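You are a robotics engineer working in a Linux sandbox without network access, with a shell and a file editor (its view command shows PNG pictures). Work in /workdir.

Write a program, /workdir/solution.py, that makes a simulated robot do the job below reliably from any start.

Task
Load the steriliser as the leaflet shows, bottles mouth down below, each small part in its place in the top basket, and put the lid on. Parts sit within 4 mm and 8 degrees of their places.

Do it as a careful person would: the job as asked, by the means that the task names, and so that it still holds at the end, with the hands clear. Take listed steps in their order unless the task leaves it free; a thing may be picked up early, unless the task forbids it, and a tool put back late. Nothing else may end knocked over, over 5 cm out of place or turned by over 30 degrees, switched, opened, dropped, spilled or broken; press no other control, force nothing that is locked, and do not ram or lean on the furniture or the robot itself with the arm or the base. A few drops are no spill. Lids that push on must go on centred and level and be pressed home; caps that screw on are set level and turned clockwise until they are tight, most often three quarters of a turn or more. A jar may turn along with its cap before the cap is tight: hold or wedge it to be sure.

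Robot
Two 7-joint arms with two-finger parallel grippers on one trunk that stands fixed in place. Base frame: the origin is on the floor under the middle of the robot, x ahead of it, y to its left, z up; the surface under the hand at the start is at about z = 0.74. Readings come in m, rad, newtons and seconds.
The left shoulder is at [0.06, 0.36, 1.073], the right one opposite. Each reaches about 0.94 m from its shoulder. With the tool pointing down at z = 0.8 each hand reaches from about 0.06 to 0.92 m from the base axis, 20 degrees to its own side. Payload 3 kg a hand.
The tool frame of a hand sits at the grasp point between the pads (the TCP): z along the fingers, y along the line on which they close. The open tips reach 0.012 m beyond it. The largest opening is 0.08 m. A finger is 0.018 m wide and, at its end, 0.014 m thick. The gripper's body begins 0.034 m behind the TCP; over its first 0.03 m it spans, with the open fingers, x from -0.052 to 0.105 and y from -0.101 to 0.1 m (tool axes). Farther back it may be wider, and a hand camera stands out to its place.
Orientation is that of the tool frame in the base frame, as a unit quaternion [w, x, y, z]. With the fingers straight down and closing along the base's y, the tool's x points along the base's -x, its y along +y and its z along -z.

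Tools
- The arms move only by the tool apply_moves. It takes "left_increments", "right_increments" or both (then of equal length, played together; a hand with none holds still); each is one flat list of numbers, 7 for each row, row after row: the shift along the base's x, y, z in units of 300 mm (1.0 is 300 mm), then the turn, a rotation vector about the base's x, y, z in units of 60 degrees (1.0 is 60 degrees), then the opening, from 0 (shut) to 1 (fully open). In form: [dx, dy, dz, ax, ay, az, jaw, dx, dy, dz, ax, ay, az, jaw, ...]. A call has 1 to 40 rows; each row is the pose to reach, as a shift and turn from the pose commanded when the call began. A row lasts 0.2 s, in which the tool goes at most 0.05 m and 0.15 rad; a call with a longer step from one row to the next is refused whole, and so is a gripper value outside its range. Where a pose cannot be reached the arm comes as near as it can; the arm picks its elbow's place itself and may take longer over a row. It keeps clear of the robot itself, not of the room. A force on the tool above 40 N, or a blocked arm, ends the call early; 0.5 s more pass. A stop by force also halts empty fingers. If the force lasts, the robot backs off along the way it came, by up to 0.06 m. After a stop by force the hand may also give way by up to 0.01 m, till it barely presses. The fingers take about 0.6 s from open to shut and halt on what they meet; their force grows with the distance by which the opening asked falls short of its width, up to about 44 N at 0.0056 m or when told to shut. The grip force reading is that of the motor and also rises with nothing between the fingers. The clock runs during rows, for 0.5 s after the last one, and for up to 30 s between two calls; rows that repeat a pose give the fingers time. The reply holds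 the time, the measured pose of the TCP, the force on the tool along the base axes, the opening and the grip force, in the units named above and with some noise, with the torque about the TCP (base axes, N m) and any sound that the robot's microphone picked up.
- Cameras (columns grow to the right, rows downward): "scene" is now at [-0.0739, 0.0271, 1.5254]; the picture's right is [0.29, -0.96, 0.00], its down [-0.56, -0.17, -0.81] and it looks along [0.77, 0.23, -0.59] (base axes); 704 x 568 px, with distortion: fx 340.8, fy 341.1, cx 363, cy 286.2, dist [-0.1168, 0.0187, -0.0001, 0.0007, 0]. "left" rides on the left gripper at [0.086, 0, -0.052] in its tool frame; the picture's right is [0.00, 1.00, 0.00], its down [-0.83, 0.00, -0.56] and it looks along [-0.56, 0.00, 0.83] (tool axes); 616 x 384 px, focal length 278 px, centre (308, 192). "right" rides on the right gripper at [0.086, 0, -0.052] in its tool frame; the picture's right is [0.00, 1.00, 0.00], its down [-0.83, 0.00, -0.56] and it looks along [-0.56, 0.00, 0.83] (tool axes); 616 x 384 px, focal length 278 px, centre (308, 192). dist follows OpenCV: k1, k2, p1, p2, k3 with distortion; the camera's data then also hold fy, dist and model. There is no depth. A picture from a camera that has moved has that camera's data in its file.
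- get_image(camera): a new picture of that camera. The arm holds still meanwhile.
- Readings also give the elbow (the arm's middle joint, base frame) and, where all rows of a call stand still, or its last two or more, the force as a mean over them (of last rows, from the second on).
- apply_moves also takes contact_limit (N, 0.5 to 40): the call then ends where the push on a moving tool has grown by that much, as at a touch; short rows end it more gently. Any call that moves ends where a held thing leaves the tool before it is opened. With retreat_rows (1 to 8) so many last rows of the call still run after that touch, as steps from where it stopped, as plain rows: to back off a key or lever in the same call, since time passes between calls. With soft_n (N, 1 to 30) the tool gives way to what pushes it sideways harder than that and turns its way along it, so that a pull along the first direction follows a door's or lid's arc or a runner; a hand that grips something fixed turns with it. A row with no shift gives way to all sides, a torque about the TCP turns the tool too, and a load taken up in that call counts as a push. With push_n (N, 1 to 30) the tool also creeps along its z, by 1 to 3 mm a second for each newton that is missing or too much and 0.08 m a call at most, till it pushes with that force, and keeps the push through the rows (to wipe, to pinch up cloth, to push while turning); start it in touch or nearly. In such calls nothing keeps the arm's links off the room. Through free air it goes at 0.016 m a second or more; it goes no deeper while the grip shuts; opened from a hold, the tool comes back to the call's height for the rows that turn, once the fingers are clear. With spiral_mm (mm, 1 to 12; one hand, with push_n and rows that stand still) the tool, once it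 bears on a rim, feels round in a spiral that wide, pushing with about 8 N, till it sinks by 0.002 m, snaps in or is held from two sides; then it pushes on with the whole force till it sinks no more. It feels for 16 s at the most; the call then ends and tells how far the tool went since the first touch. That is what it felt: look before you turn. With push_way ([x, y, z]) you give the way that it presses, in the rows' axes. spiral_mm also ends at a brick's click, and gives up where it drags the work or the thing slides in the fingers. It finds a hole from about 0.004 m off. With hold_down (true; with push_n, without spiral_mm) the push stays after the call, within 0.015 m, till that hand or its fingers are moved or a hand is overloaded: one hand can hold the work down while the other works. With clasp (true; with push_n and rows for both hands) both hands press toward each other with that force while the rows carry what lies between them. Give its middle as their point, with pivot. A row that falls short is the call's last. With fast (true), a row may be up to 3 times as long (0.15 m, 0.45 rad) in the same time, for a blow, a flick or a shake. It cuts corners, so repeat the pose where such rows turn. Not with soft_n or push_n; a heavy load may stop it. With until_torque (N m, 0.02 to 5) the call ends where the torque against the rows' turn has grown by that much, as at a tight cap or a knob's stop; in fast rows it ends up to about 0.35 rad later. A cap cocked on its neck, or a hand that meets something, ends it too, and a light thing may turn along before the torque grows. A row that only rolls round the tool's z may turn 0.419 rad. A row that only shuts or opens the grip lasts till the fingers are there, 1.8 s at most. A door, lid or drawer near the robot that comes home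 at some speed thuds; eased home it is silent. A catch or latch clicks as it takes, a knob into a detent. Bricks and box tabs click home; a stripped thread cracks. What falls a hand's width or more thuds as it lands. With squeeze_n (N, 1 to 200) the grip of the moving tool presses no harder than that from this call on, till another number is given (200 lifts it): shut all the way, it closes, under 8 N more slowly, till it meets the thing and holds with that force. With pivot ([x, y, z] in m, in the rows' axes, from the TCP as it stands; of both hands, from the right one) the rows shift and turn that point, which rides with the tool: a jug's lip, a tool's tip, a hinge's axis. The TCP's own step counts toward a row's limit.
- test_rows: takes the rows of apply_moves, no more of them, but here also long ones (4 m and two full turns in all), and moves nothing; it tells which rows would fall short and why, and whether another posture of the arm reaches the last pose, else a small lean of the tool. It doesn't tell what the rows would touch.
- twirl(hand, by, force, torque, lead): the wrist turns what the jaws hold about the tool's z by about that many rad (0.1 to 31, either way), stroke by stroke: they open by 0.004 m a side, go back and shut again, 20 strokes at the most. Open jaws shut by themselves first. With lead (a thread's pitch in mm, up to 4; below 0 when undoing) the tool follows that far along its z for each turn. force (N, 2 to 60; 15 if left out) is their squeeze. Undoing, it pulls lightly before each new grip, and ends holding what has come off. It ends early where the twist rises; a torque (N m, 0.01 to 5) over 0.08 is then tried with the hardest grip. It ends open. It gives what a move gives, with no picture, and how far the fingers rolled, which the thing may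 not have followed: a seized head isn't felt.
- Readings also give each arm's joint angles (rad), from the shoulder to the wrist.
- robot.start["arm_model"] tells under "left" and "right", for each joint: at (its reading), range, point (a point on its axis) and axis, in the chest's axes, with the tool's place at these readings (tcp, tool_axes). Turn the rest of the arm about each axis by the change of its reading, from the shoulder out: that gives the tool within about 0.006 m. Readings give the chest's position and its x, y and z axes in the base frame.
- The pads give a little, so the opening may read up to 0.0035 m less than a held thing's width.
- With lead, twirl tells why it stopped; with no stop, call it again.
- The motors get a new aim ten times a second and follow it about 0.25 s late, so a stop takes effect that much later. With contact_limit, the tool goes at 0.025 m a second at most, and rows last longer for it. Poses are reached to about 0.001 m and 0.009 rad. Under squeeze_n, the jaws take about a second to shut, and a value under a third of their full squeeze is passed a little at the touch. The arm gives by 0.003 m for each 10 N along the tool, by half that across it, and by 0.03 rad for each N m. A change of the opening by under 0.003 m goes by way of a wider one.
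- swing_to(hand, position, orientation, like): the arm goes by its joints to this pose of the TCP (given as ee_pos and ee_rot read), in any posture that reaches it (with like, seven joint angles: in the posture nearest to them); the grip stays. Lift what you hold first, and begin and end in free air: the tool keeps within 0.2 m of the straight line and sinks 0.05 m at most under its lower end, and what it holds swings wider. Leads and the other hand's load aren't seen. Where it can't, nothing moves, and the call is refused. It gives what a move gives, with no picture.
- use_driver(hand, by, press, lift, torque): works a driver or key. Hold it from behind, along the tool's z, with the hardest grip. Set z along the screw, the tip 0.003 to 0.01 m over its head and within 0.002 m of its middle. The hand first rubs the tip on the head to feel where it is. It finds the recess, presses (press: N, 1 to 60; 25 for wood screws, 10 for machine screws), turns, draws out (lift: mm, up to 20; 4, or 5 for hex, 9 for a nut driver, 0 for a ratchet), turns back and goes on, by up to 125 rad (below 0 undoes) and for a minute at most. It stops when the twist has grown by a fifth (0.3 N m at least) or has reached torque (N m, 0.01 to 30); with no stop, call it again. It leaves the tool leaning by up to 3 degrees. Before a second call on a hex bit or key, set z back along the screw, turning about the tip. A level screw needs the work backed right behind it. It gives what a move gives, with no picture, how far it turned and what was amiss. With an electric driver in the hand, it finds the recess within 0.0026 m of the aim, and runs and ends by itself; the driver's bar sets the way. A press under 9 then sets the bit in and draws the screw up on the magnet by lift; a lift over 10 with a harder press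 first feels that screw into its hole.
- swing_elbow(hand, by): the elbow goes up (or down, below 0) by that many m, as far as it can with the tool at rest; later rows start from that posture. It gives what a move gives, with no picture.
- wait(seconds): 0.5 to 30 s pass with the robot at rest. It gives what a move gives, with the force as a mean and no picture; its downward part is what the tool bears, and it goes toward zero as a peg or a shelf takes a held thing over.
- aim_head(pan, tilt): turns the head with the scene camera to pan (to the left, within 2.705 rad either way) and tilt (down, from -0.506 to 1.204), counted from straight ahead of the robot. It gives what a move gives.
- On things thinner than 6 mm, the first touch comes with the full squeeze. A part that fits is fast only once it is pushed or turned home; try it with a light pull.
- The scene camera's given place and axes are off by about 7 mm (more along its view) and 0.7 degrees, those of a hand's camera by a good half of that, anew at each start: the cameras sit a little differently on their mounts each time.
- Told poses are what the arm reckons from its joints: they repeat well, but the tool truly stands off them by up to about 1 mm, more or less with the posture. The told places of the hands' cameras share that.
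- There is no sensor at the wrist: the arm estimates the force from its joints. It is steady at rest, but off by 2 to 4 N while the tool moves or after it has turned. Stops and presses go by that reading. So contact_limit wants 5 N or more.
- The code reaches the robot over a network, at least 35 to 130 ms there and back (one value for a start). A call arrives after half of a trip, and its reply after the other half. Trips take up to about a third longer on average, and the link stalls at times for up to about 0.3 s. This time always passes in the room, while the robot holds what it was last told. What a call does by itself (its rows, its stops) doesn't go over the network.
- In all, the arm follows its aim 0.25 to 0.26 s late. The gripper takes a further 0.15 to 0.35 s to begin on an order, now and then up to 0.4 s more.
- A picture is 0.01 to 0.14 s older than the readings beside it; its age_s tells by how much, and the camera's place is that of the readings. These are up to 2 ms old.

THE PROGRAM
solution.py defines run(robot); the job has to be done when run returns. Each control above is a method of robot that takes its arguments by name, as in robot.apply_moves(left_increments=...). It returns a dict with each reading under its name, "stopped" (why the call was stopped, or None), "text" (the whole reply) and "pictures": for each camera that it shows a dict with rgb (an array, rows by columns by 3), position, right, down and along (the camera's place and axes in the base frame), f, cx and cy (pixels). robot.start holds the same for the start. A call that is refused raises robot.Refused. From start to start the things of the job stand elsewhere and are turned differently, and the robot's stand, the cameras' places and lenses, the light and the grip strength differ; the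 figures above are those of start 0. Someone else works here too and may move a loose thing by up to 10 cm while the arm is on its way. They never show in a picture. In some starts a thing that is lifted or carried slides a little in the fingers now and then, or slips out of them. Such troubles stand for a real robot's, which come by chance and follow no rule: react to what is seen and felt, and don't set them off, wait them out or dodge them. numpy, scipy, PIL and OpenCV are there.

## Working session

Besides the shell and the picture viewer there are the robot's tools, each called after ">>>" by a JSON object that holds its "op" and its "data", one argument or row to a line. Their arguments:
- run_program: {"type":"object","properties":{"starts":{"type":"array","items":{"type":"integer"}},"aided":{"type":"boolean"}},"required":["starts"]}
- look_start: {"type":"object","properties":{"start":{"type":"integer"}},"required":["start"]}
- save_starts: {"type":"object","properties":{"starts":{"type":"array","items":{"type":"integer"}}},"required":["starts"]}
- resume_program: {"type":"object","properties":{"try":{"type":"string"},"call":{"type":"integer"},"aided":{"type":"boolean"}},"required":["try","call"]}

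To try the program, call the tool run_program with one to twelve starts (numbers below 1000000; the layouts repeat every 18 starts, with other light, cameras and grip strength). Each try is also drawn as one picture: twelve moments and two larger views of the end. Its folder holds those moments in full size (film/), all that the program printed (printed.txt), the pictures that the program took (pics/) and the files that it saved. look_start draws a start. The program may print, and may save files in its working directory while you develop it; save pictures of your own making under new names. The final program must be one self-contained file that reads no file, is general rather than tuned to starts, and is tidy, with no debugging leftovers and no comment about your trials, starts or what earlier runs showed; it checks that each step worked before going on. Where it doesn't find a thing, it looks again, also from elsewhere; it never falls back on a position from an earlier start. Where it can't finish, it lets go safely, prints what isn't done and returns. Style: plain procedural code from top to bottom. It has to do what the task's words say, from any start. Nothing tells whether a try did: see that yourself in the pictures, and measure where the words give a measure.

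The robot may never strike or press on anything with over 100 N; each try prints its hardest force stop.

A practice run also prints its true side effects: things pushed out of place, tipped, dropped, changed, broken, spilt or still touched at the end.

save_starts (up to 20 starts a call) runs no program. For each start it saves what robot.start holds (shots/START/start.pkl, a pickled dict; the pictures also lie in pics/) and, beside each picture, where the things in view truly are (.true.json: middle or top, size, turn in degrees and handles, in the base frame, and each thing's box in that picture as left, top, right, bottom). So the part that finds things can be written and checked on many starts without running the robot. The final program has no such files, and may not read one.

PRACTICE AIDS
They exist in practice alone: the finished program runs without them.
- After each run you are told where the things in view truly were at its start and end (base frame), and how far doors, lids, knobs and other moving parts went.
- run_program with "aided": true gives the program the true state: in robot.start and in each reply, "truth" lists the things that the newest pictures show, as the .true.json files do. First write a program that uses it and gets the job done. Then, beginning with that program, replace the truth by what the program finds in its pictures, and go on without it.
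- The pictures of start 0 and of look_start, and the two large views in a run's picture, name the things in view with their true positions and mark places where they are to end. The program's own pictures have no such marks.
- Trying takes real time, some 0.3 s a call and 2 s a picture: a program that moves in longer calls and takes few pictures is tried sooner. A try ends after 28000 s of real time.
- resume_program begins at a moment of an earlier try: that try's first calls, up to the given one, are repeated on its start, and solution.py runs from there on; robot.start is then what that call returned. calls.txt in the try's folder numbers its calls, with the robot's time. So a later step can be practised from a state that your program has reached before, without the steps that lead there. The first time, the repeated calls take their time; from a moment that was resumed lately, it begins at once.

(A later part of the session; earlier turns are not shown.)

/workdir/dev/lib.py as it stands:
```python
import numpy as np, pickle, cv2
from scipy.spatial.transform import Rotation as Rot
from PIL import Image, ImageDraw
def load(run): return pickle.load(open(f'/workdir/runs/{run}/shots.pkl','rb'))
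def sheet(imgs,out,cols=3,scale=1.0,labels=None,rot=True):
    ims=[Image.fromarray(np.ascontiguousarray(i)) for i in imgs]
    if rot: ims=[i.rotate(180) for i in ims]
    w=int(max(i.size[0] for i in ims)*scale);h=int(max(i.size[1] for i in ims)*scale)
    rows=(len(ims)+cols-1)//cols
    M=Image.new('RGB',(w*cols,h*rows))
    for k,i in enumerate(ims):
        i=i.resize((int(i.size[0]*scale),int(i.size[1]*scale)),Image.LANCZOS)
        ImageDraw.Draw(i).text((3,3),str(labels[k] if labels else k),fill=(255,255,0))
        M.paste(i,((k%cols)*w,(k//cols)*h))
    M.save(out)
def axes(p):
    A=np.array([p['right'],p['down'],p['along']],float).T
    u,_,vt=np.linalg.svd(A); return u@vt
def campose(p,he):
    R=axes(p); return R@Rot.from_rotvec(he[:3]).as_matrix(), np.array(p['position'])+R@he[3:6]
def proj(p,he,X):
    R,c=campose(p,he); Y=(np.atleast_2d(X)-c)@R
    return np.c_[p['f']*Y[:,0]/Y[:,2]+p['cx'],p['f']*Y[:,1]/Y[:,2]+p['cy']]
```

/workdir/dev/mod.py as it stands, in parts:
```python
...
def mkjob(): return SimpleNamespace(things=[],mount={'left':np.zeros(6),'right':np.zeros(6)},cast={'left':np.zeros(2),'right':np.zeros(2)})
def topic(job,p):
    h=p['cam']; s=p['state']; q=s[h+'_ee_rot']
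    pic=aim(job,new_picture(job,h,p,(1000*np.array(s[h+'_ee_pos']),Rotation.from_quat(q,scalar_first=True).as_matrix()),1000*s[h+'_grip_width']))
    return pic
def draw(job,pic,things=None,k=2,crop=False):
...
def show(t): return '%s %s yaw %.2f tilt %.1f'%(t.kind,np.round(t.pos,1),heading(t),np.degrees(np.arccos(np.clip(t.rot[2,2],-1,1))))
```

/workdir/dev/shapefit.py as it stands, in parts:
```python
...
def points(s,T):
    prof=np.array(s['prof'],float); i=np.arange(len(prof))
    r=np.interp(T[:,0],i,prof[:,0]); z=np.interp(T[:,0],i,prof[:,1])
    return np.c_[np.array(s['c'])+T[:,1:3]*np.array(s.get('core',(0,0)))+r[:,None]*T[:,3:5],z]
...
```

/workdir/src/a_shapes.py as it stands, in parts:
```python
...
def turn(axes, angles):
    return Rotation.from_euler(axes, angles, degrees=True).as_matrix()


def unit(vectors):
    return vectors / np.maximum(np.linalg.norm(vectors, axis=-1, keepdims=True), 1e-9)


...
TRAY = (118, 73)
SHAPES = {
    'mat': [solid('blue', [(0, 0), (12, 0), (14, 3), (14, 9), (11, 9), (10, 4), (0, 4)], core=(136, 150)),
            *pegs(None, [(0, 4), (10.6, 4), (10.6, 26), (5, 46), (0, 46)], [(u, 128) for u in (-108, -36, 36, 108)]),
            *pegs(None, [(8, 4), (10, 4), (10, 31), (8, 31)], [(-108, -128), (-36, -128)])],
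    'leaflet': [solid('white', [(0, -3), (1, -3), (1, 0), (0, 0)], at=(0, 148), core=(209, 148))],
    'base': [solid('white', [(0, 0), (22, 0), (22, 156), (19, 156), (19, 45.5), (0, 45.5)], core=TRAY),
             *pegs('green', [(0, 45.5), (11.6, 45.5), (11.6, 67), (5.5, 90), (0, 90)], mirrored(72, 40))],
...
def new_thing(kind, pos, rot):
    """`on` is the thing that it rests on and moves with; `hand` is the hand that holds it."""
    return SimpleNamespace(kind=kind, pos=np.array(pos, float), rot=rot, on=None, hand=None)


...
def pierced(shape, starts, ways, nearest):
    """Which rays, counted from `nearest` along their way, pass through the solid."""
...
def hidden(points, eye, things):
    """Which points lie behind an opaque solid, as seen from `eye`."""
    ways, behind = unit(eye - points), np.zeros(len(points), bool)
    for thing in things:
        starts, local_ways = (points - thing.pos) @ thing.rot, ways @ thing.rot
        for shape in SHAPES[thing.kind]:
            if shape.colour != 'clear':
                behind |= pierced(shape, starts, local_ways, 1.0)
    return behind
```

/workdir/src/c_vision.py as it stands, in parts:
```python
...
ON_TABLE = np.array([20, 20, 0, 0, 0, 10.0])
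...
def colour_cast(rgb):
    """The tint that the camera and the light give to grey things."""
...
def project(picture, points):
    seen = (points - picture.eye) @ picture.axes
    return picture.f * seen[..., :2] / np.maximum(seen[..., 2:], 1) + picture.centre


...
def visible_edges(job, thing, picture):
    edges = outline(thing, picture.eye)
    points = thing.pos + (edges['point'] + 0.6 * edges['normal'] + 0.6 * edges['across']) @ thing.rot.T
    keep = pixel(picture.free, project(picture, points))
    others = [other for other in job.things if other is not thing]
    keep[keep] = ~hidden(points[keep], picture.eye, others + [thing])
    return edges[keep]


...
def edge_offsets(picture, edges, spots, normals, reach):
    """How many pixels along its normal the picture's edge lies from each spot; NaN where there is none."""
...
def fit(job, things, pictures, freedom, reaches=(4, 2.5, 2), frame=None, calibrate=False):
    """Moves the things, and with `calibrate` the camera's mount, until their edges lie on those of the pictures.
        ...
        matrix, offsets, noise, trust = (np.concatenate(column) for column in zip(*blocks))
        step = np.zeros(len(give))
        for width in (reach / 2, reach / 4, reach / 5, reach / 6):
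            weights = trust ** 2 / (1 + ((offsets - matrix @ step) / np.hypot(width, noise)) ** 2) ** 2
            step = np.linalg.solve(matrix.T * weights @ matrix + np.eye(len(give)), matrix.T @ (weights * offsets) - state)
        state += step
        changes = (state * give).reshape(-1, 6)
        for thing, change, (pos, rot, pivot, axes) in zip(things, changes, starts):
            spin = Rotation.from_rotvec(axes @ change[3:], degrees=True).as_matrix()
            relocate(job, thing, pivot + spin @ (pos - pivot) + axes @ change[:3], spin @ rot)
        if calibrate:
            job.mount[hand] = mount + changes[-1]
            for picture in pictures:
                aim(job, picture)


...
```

View /workdir/pics/s1.png

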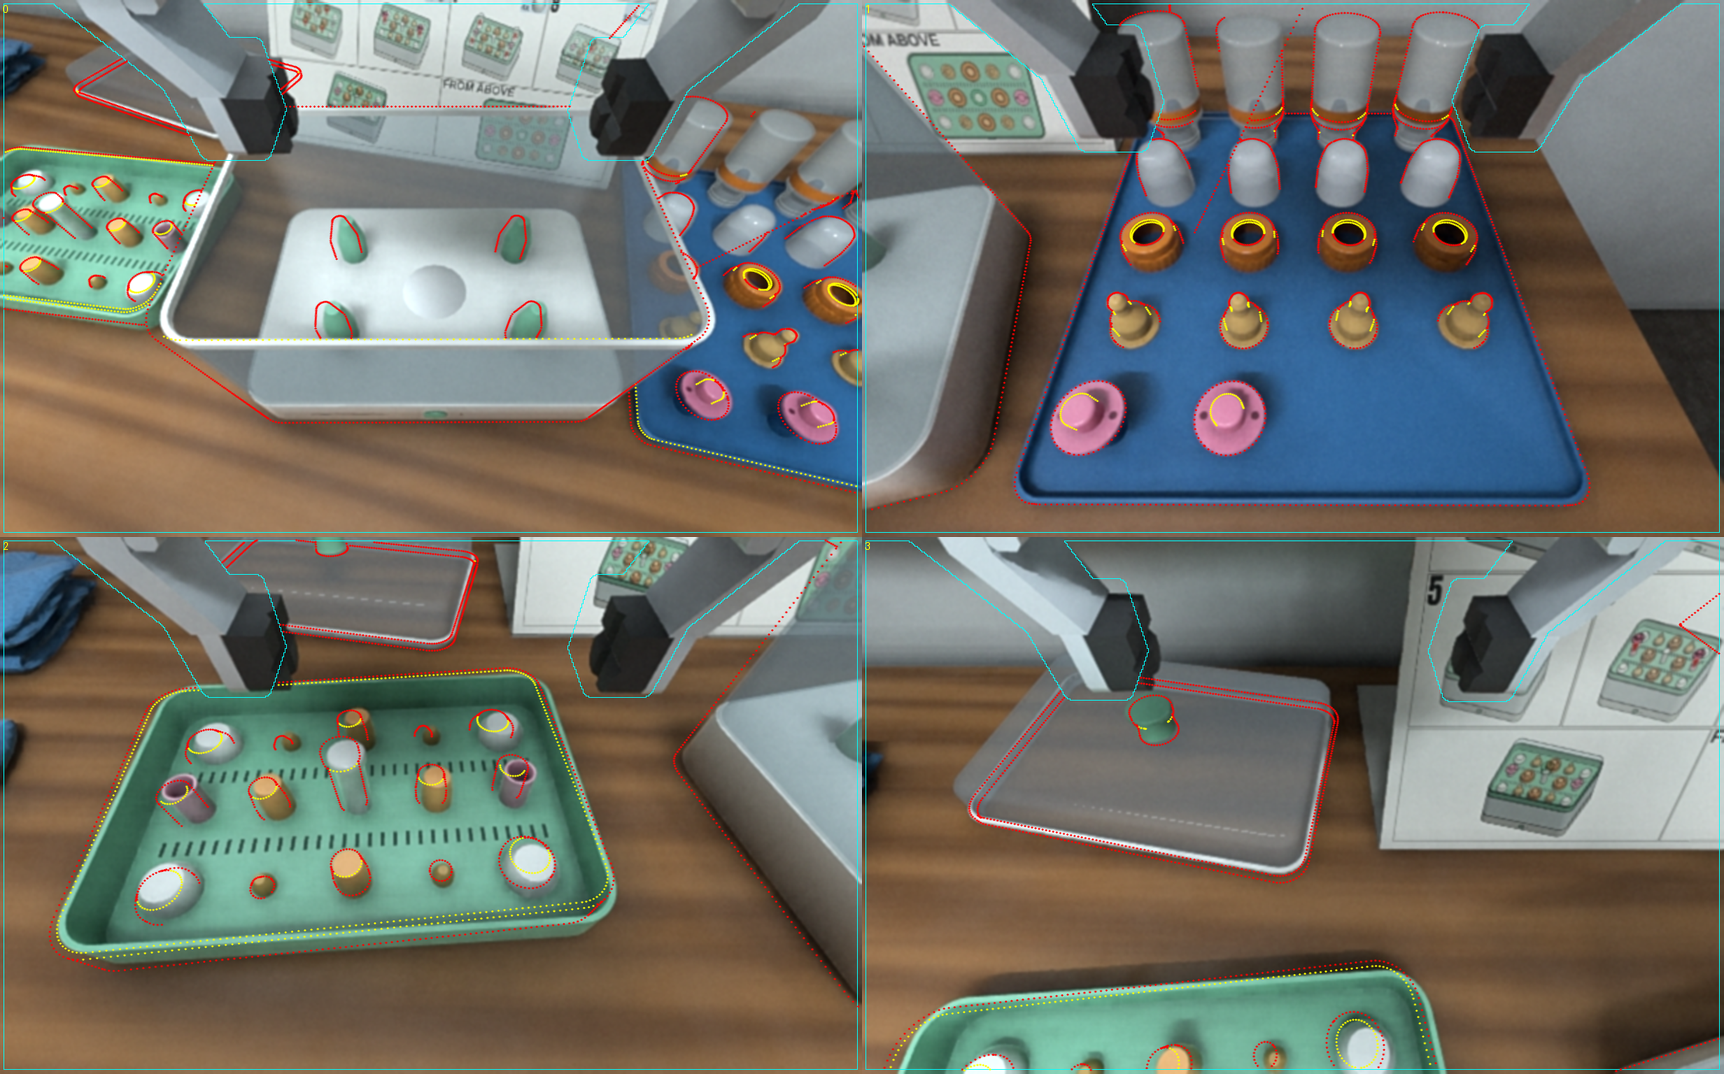

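```bash
cd /workdir/src; python3 - <<'EOF'
import re
s=open('c_vision.py').read()
s=s.replace("(edges['point'] + 0.6 * edges['normal'] + 0.6 * edges['across'])","(edges['point'] + 0.3 * edges['normal'] + 0.6 * edges['across'])")
s=s.replace("""    others = [other for other in job.things if other is not thing]
    keep[keep] = ~hidden(points[keep], picture.eye, others + [thing])
""","""    keep[keep] = ~hidden(points[keep], picture.eye, [other for other in job.things if other is not thing] + [thing])
""")
s=s.replace("""            spin = Rotation.from_rotvec(axes @ change[3:], degrees=True).as_matrix()
""","""            spin = axes @ change[3:]
            if thing.kind in PARTS:
                spin -= rot[:, 2] * (spin @ rot[:, 2])
            spin = Rotation.from_rotvec(spin, degrees=True).as_matrix()
""")
open('c_vision.py','w').write(s)
s=open('a_shapes.py').read()
s=s.replace("pierced(shape, starts, local_ways, 1.0)","pierced(shape, starts, local_ways, 2.0)")
s=s.replace("""[(0, 0), (22, 0), (22, 156), (19, 156), (19, 45.5), (0, 45.5)], core=TRAY),""","""[(0, 0), (22, 0), (22, 150.5), (22, 156), (19, 156), (19, 150.5), (19, 45.5), (0, 45.5)],
                   core=TRAY, creases=[2, 5]),""")
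s=s.replace("SKINS =","PARTS = {'bottle': 4, 'ring': 4, 'teat': 4, 'soother': 2, 'hood': 4}    # the round things, and how many there are\nSKINS =")
open('a_shapes.py','w').write(s)
EOF
cat >> /workdir/dev/mod.py <<'EOF'
def residuals(job,items,reach=2.5):
    """items: (thing,picture) -> table per (kind, colour, r, z)"""
    T={}
    for t,p in items:
        e=visible_edges(job,t,p)
        if not len(e): continue
        X=t.pos+e['point']@t.rot.T; q=project(p,X); d=project(p,X+0.1*e['across']@t.rot.T)-q; n=unit(d)
        off=edge_offsets(p,e,q,n,reach)/(np.linalg.norm(d,axis=1)*10)
        r=np.full(len(e),1e9)
        for s in SHAPES[t.kind]:
            rr=np.linalg.norm(np.maximum(abs(e['point'][:,:2]-s.at)-s.core,0),axis=1); ok=(e['colour']==s.colour)&(rr<=s.nodes[:,0].max()+.1)&(rr>0.5); r=np.where(ok,rr,r)
        for i in range(len(e)):
            az=e['across'][i,2]; flank=abs(e['normal'][i]@unit((p.eye-X[i])@t.rot))<0.05 and abs(az)<0.6
            z=e['point'][i,2]
            key=(t.kind,str(e['colour'][i]),'side' if flank else 'up' if az>0.25 else 'down' if az<-0.25 else 'lat',int(z//8*8+4) if flank else round(z,1),0 if flank else round(r[i]))
            T.setdefault(key,[]).append((off[i],az))
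    for k in sorted(T):
        a=np.array(T[k]); o=a[np.isfinite(a[:,0]),0]
        if len(a)>25 and len(o)>5: print(*k,'n',len(a),'found %.2f med %.2f mad %.2f az %.2f'%(len(o)/len(a),np.median(o),np.median(abs(o-np.median(o))),a[:,1].mean()))
EOF
cat > /workdir/dev/t2.py <<'EOF'
from mod import *
S=load('003_start0'); job=mkjob()
job.cast['right']=colour_cast(S[19]['rgb']); job.mount['right']=np.array([4.13,-1,3.15,-.04,.1,.03])
pics=[topic(job,S[i]) for i in range(19,30)]
I=np.eye(3)
mat=new_thing('mat',(699,-220.5,740),turn('z',-90)); base=new_thing('base',(606,107.6,740),turn('z',-76.8))
parts=[new_thing(k,(x,-112-72*j,z),I) for k,x,z in (('bottle',828,744),('hood',764,744),('ring',700,744),('teat',636,744),('soother',572,745)) for j in range(PARTS[k])]
job.things=[mat,base]+parts
fit(job,[mat,base],pics,ON_TABLE); fit(job,parts[4:],pics,ON_TABLE*0,calibrate=True); fit(job,[mat,base],pics,ON_TABLE); print(job.mount['right'].round(2),show(mat),show(base))
S5=load('005_start0'); extra=[topic(job,S5[i]) for i in (0,1)]
residuals(job,[(t,p) for t in job.things for p in pics+extra])
sheet([draw(job,p,[parts[2]],k,True) for p,k in ((pics[0],6),(pics[3],6),(extra[0],3),(pics[6],6))],'/workdir/pics/s1.png',4)
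EOF
cd /workdir/dev; python3 t2.py
```

```text
[ 3.72 -0.55  2.97  0.01  0.19  0.  ] mat [ 698.9 -221.2  740. ] yaw -89.87 tilt 0.0 base [605.8 107.7 740. ] yaw -76.88 tilt 0.0
base green down 45.5 12 n 65 found 1.00 med 0.32 mad 0.13 az -0.45
base green lat 45.5 12 n 44 found 1.00 med 0.22 mad 0.28 az -0.14
base green lat 67.0 12 n 28 found 1.00 med -0.19 mad 0.20 az 0.12
base green side 52 0 n 43 found 1.00 med -0.15 mad 0.24 az 0.00
base green side 60 0 n 64 found 1.00 med 0.14 mad 0.26 az 0.00
base green side 68 0 n 66 found 1.00 med -0.08 mad 0.28 az 0.16
base green side 76 0 n 64 found 1.00 med 0.13 mad 0.20 az 0.26
base green side 84 0 n 48 found 1.00 med 0.09 mad 0.20 az 0.26
base green up 90.0 5 n 59 found 1.00 med -0.07 mad 0.18 az 0.49
base green up 90.0 6 n 47 found 1.00 med -0.12 mad 0.07 az 0.50
base white down 0.0 22 n 383 found 0.74 med -0.13 mad 1.43 az -0.65
base white down 150.5 19 n 308 found 0.90 med -0.01 mad 0.17 az -0.71
base white down 150.5 22 n 95 found 0.98 med -0.27 mad 0.03 az -0.47
base white lat 0.0 22 n 284 found 0.97 med -0.45 mad 0.53 az -0.11
base white lat 150.5 19 n 59 found 1.00 med -0.06 mad 0.05 az -0.16
base white lat 150.5 22 n 32 found 1.00 med 0.02 mad 0.02 az -0.07
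base white lat 156.0 19 n 89 found 1.00 med 0.05 mad 0.04 az 0.07
base white lat 156.0 22 n 66 found 1.00 med 0.26 mad 0.05 az 0.16
base white side 4 0 n 42 found 0.76 med 0.23 mad 0.22 az 0.00
base white side 12 0 n 42 found 0.98 med 0.32 mad 0.18 az 0.00
base white side 20 0 n 55 found 1.00 med 0.33 mad 0.28 az 0.00
base white side 28 0 n 39 found 1.00 med 0.49 mad 0.16 az 0.00
base white side 36 0 n 39 found 1.00 med 0.24 mad 0.29 az 0.00
base white side 44 0 n 39 found 1.00 med 0.28 mad 0.33 az 0.00
base white side 52 0 n 52 found 1.00 med -0.36 mad 0.35 az 0.00
base white side 60 0 n 37 found 1.00 med -0.31 mad 0.47 az 0.00
base white side 68 0 n 36 found 1.00 med -0.34 mad 0.25 az 0.00
base white side 76 0 n 32 found 1.00 med -0.29 mad 0.25 az 0.00
base white side 84 0 n 44 found 1.00 med -0.34 mad 0.19 az 0.00
base white side 92 0 n 29 found 1.00 med -0.53 mad 0.21 az 0.00
base white side 100 0 n 27 found 1.00 med -0.52 mad 0.18 az 0.00
base white side 108 0 n 26 found 1.00 med -0.46 mad 0.19 az 0.00
base white side 116 0 n 27 found 1.00 med -0.33 mad 0.30 az 0.00
base white side 148 0 n 82 found 1.00 med 0.10 mad 0.06 az -0.04
base white up 156.0 19 n 83 found 1.00 med 0.46 mad 0.08 az 0.40
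base white up 156.0 22 n 299 found 0.98 med 0.04 mad 0.08 az 0.73
bottle orange down 29.7 24 n 991 found 0.85 med -0.39 mad 1.06 az -0.63
bottle orange down 37.0 24 n 590 found 0.89 med 1.29 mad 0.39 az -0.52
bottle orange lat 29.7 24 n 180 found 0.99 med -0.66 mad 0.61 az -0.13
bottle orange lat 37.0 24 n 314 found 0.96 med 0.22 mad 0.35 az -0.02
bottle orange side 28 0 n 85 found 0.99 med -0.18 mad 0.51 az 0.00
bottle orange side 36 0 n 169 found 0.96 med -0.10 mad 0.39 az 0.00
bottle orange up 37.0 23 n 326 found 0.52 med -2.87 mad 0.15 az 0.86
bottle orange up 37.0 24 n 518 found 0.81 med -2.30 mad 0.31 az 0.79
bottle white down 0.0 16 n 739 found 1.00 med 0.14 mad 0.32 az -0.54
bottle white down 24.0 22 n 94 found 0.94 med -0.63 mad 0.46 az -0.39
bottle white lat 0.0 16 n 195 found 1.00 med 0.30 mad 0.17 az -0.13
bottle white lat 30.0 24 n 56 found 1.00 med 0.13 mad 0.18 az -0.12
bottle white side 4 0 n 191 found 1.00 med 0.74 mad 0.26 az 0.00
bottle white side 12 0 n 229 found 0.99 med 0.57 mad 0.44 az -0.32
bottle white side 20 0 n 322 found 0.97 med -0.69 mad 1.00 az -0.46
bottle white side 28 0 n 574 found 0.98 med -0.13 mad 0.50 az -0.20
bottle white side 36 0 n 249 found 0.98 med -0.03 mad 0.50 az 0.00
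bottle white side 44 0 n 241 found 0.99 med 0.07 mad 0.32 az 0.00
bottle white side 52 0 n 234 found 0.97 med 0.18 mad 0.20 az 0.00
bottle white side 60 0 n 309 found 0.95 med 0.15 mad 0.20 az 0.00
bottle white side 68 0 n 224 found 0.98 med 0.17 mad 0.23 az 0.00
bottle white side 76 0 n 217 found 0.98 med 0.06 mad 0.28 az 0.00
bottle white side 84 0 n 211 found 1.00 med 0.09 mad 0.28 az 0.00
bottle white side 92 0 n 239 found 0.98 med -0.00 mad 0.30 az 0.00
bottle white side 100 0 n 96 found 0.92 med -0.16 mad 0.39 az 0.29
bottle white up 97.0 24 n 31 found 0.97 med 0.01 mad 0.28 az 0.33
bottle white up 99.2 23 n 511 found 0.72 med -0.19 mad 0.25 az 0.77
bottle white up 100.0 21 n 126 found 0.87 med -0.30 mad 0.18 az 0.97
hood white down 0.0 21 n 732 found 1.00 med -0.07 mad 0.16 az -0.51
hood white lat 0.0 21 n 316 found 1.00 med -0.11 mad 0.16 az -0.11
hood white lat 20.0 20 n 38 found 1.00 med 0.00 mad 0.13 az 0.11
hood white side 4 0 n 372 found 1.00 med -0.06 mad 0.19 az 0.03
hood white side 12 0 n 282 found 1.00 med -0.06 mad 0.17 az 0.03
hood white side 20 0 n 507 found 0.99 med 0.01 mad 0.22 az 0.11
hood white side 28 0 n 270 found 0.98 med 0.20 mad 0.19 az 0.19
hood white side 36 0 n 541 found 1.00 med 0.03 mad 0.20 az 0.37
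hood white up 38.0 16 n 389 found 1.00 med 0.13 mad 0.21 az 0.54
hood white up 38.8 15 n 54 found 1.00 med 0.21 mad 0.29 az 0.71
hood white up 40.2 13 n 53 found 1.00 med 0.30 mad 0.31 az 0.71
hood white up 41.0 13 n 393 found 0.99 med 0.32 mad 0.33 az 0.83
mat blue down 3.0 14 n 200 found 0.99 med -0.48 mad 0.39 az -0.44
mat blue lat 3.0 14 n 191 found 0.98 med -0.00 mad 0.13 az -0.10
mat blue lat 9.0 14 n 274 found 0.97 med -0.87 mad 0.49 az 0.07
mat blue side 4 0 n 63 found 0.90 med -0.89 mad 0.15 az -0.22
mat blue up 9.0 11 n 249 found 0.94 med 0.41 mad 0.33 az 0.43
mat blue up 9.0 14 n 1819 found 0.99 med 0.27 mad 0.37 az 0.61
ring orange down 0.0 17 n 363 found 0.83 med 0.03 mad 0.27 az -0.53
ring orange down 0.0 21 n 589 found 1.00 med -0.05 mad 0.20 az -0.52
ring orange down 17.5 12 n 856 found 0.99 med -0.78 mad 0.69 az -0.58
ring orange down 20.2 12 n 607 found 1.00 med -0.03 mad 0.23 az -0.48
ring orange lat 0.0 21 n 282 found 1.00 med -0.18 mad 0.25 az -0.12
ring orange lat 11.4 21 n 268 found 0.99 med -0.22 mad 0.36 az 0.13
ring orange lat 17.5 12 n 252 found 1.00 med -0.24 mad 0.24 az -0.13
ring orange lat 20.2 12 n 545 found 1.00 med -0.03 mad 0.21 az 0.01
ring orange lat 20.2 19 n 262 found 0.99 med -0.09 mad 0.31 az 0.13
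ring orange side 4 0 n 291 found 1.00 med 0.14 mad 0.29 az 0.00
ring orange side 12 0 n 231 found 0.99 med 0.23 mad 0.45 az 0.03
ring orange side 20 0 n 148 found 1.00 med 0.06 mad 0.35 az 0.00
ring orange up 11.4 21 n 207 found 1.00 med -0.02 mad 0.28 az 0.37
ring orange up 20.2 12 n 1007 found 1.00 med 0.00 mad 0.17 az 0.64
ring orange up 20.2 19 n 892 found 1.00 med -0.53 mad 0.19 az 0.59
soother pink down 26.0 17 n 91 found 1.00 med -0.20 mad 0.58 az -0.67
soother pink down 27.0 18 n 78 found 1.00 med -0.38 mad 0.52 az -0.48
soother pink lat 27.0 18 n 121 found 1.00 med -0.12 mad 0.26 az -0.11
soother pink lat 29.0 18 n 113 found 1.00 med -0.01 mad 0.20 az 0.14
soother pink lat 41.0 8 n 120 found 0.99 med -0.17 mad 0.31 az 0.14
soother pink side 28 0 n 212 found 0.99 med -0.28 mad 0.32 az -0.00
soother pink side 36 0 n 124 found 0.98 med -0.06 mad 0.43 az 0.00
soother pink side 44 0 n 50 found 1.00 med -0.18 mad 0.49 az 0.40
soother pink up 29.0 18 n 94 found 1.00 med -0.30 mad 0.26 az 0.45
soother pink up 30.0 17 n 88 found 1.00 med -0.22 mad 0.21 az 0.67
soother pink up 41.0 8 n 168 found 0.99 med -0.06 mad 0.29 az 0.53
soother pink up 42.0 7 n 49 found 1.00 med -0.30 mad 0.17 az 0.80
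teat tan down 0.0 15 n 137 found 1.00 med -0.31 mad 0.37 az -0.48
teat tan down 0.0 16 n 285 found 1.00 med -0.32 mad 0.31 az -0.51
teat tan lat 0.0 15 n 81 found 1.00 med 0.32 mad 0.21 az -0.11
teat tan lat 0.0 16 n 162 found 1.00 med 0.25 mad 0.24 az -0.11
teat tan lat 2.7 15 n 96 found 1.00 med 0.35 mad 0.21 az 0.12
teat tan lat 2.7 16 n 185 found 1.00 med 0.31 mad 0.24 az 0.12
teat tan lat 14.0 11 n 28 found 0.96 med 0.20 mad 0.84 az 0.10
teat tan lat 14.0 12 n 231 found 0.88 med 0.30 mad 0.77 az 0.12
teat tan lat 33.0 6 n 243 found 0.95 med -0.29 mad 0.54 az 0.03
teat tan side 4 0 n 270 found 0.94 med 0.23 mad 0.36 az 0.00
teat tan side 12 0 n 325 found 0.92 med -0.08 mad 0.37 az 0.14
teat tan side 20 0 n 167 found 0.95 med 0.01 mad 0.28 az 0.38
teat tan side 28 0 n 244 found 0.96 med -0.03 mad 0.29 az -0.04
teat tan side 36 0 n 297 found 0.98 med -0.02 mad 0.32 az 0.16
teat tan up 2.7 15 n 73 found 1.00 med 0.22 mad 0.19 az 0.42
teat tan up 2.7 16 n 155 found 1.00 med 0.22 mad 0.20 az 0.40
teat tan up 14.0 12 n 118 found 1.00 med -0.26 mad 0.22 az 0.45
teat tan up 33.0 6 n 85 found 1.00 med 0.11 mad 0.27 az 0.31
teat tan up 36.8 4 n 428 found 1.00 med 0.01 mad 0.20 az 0.64
```

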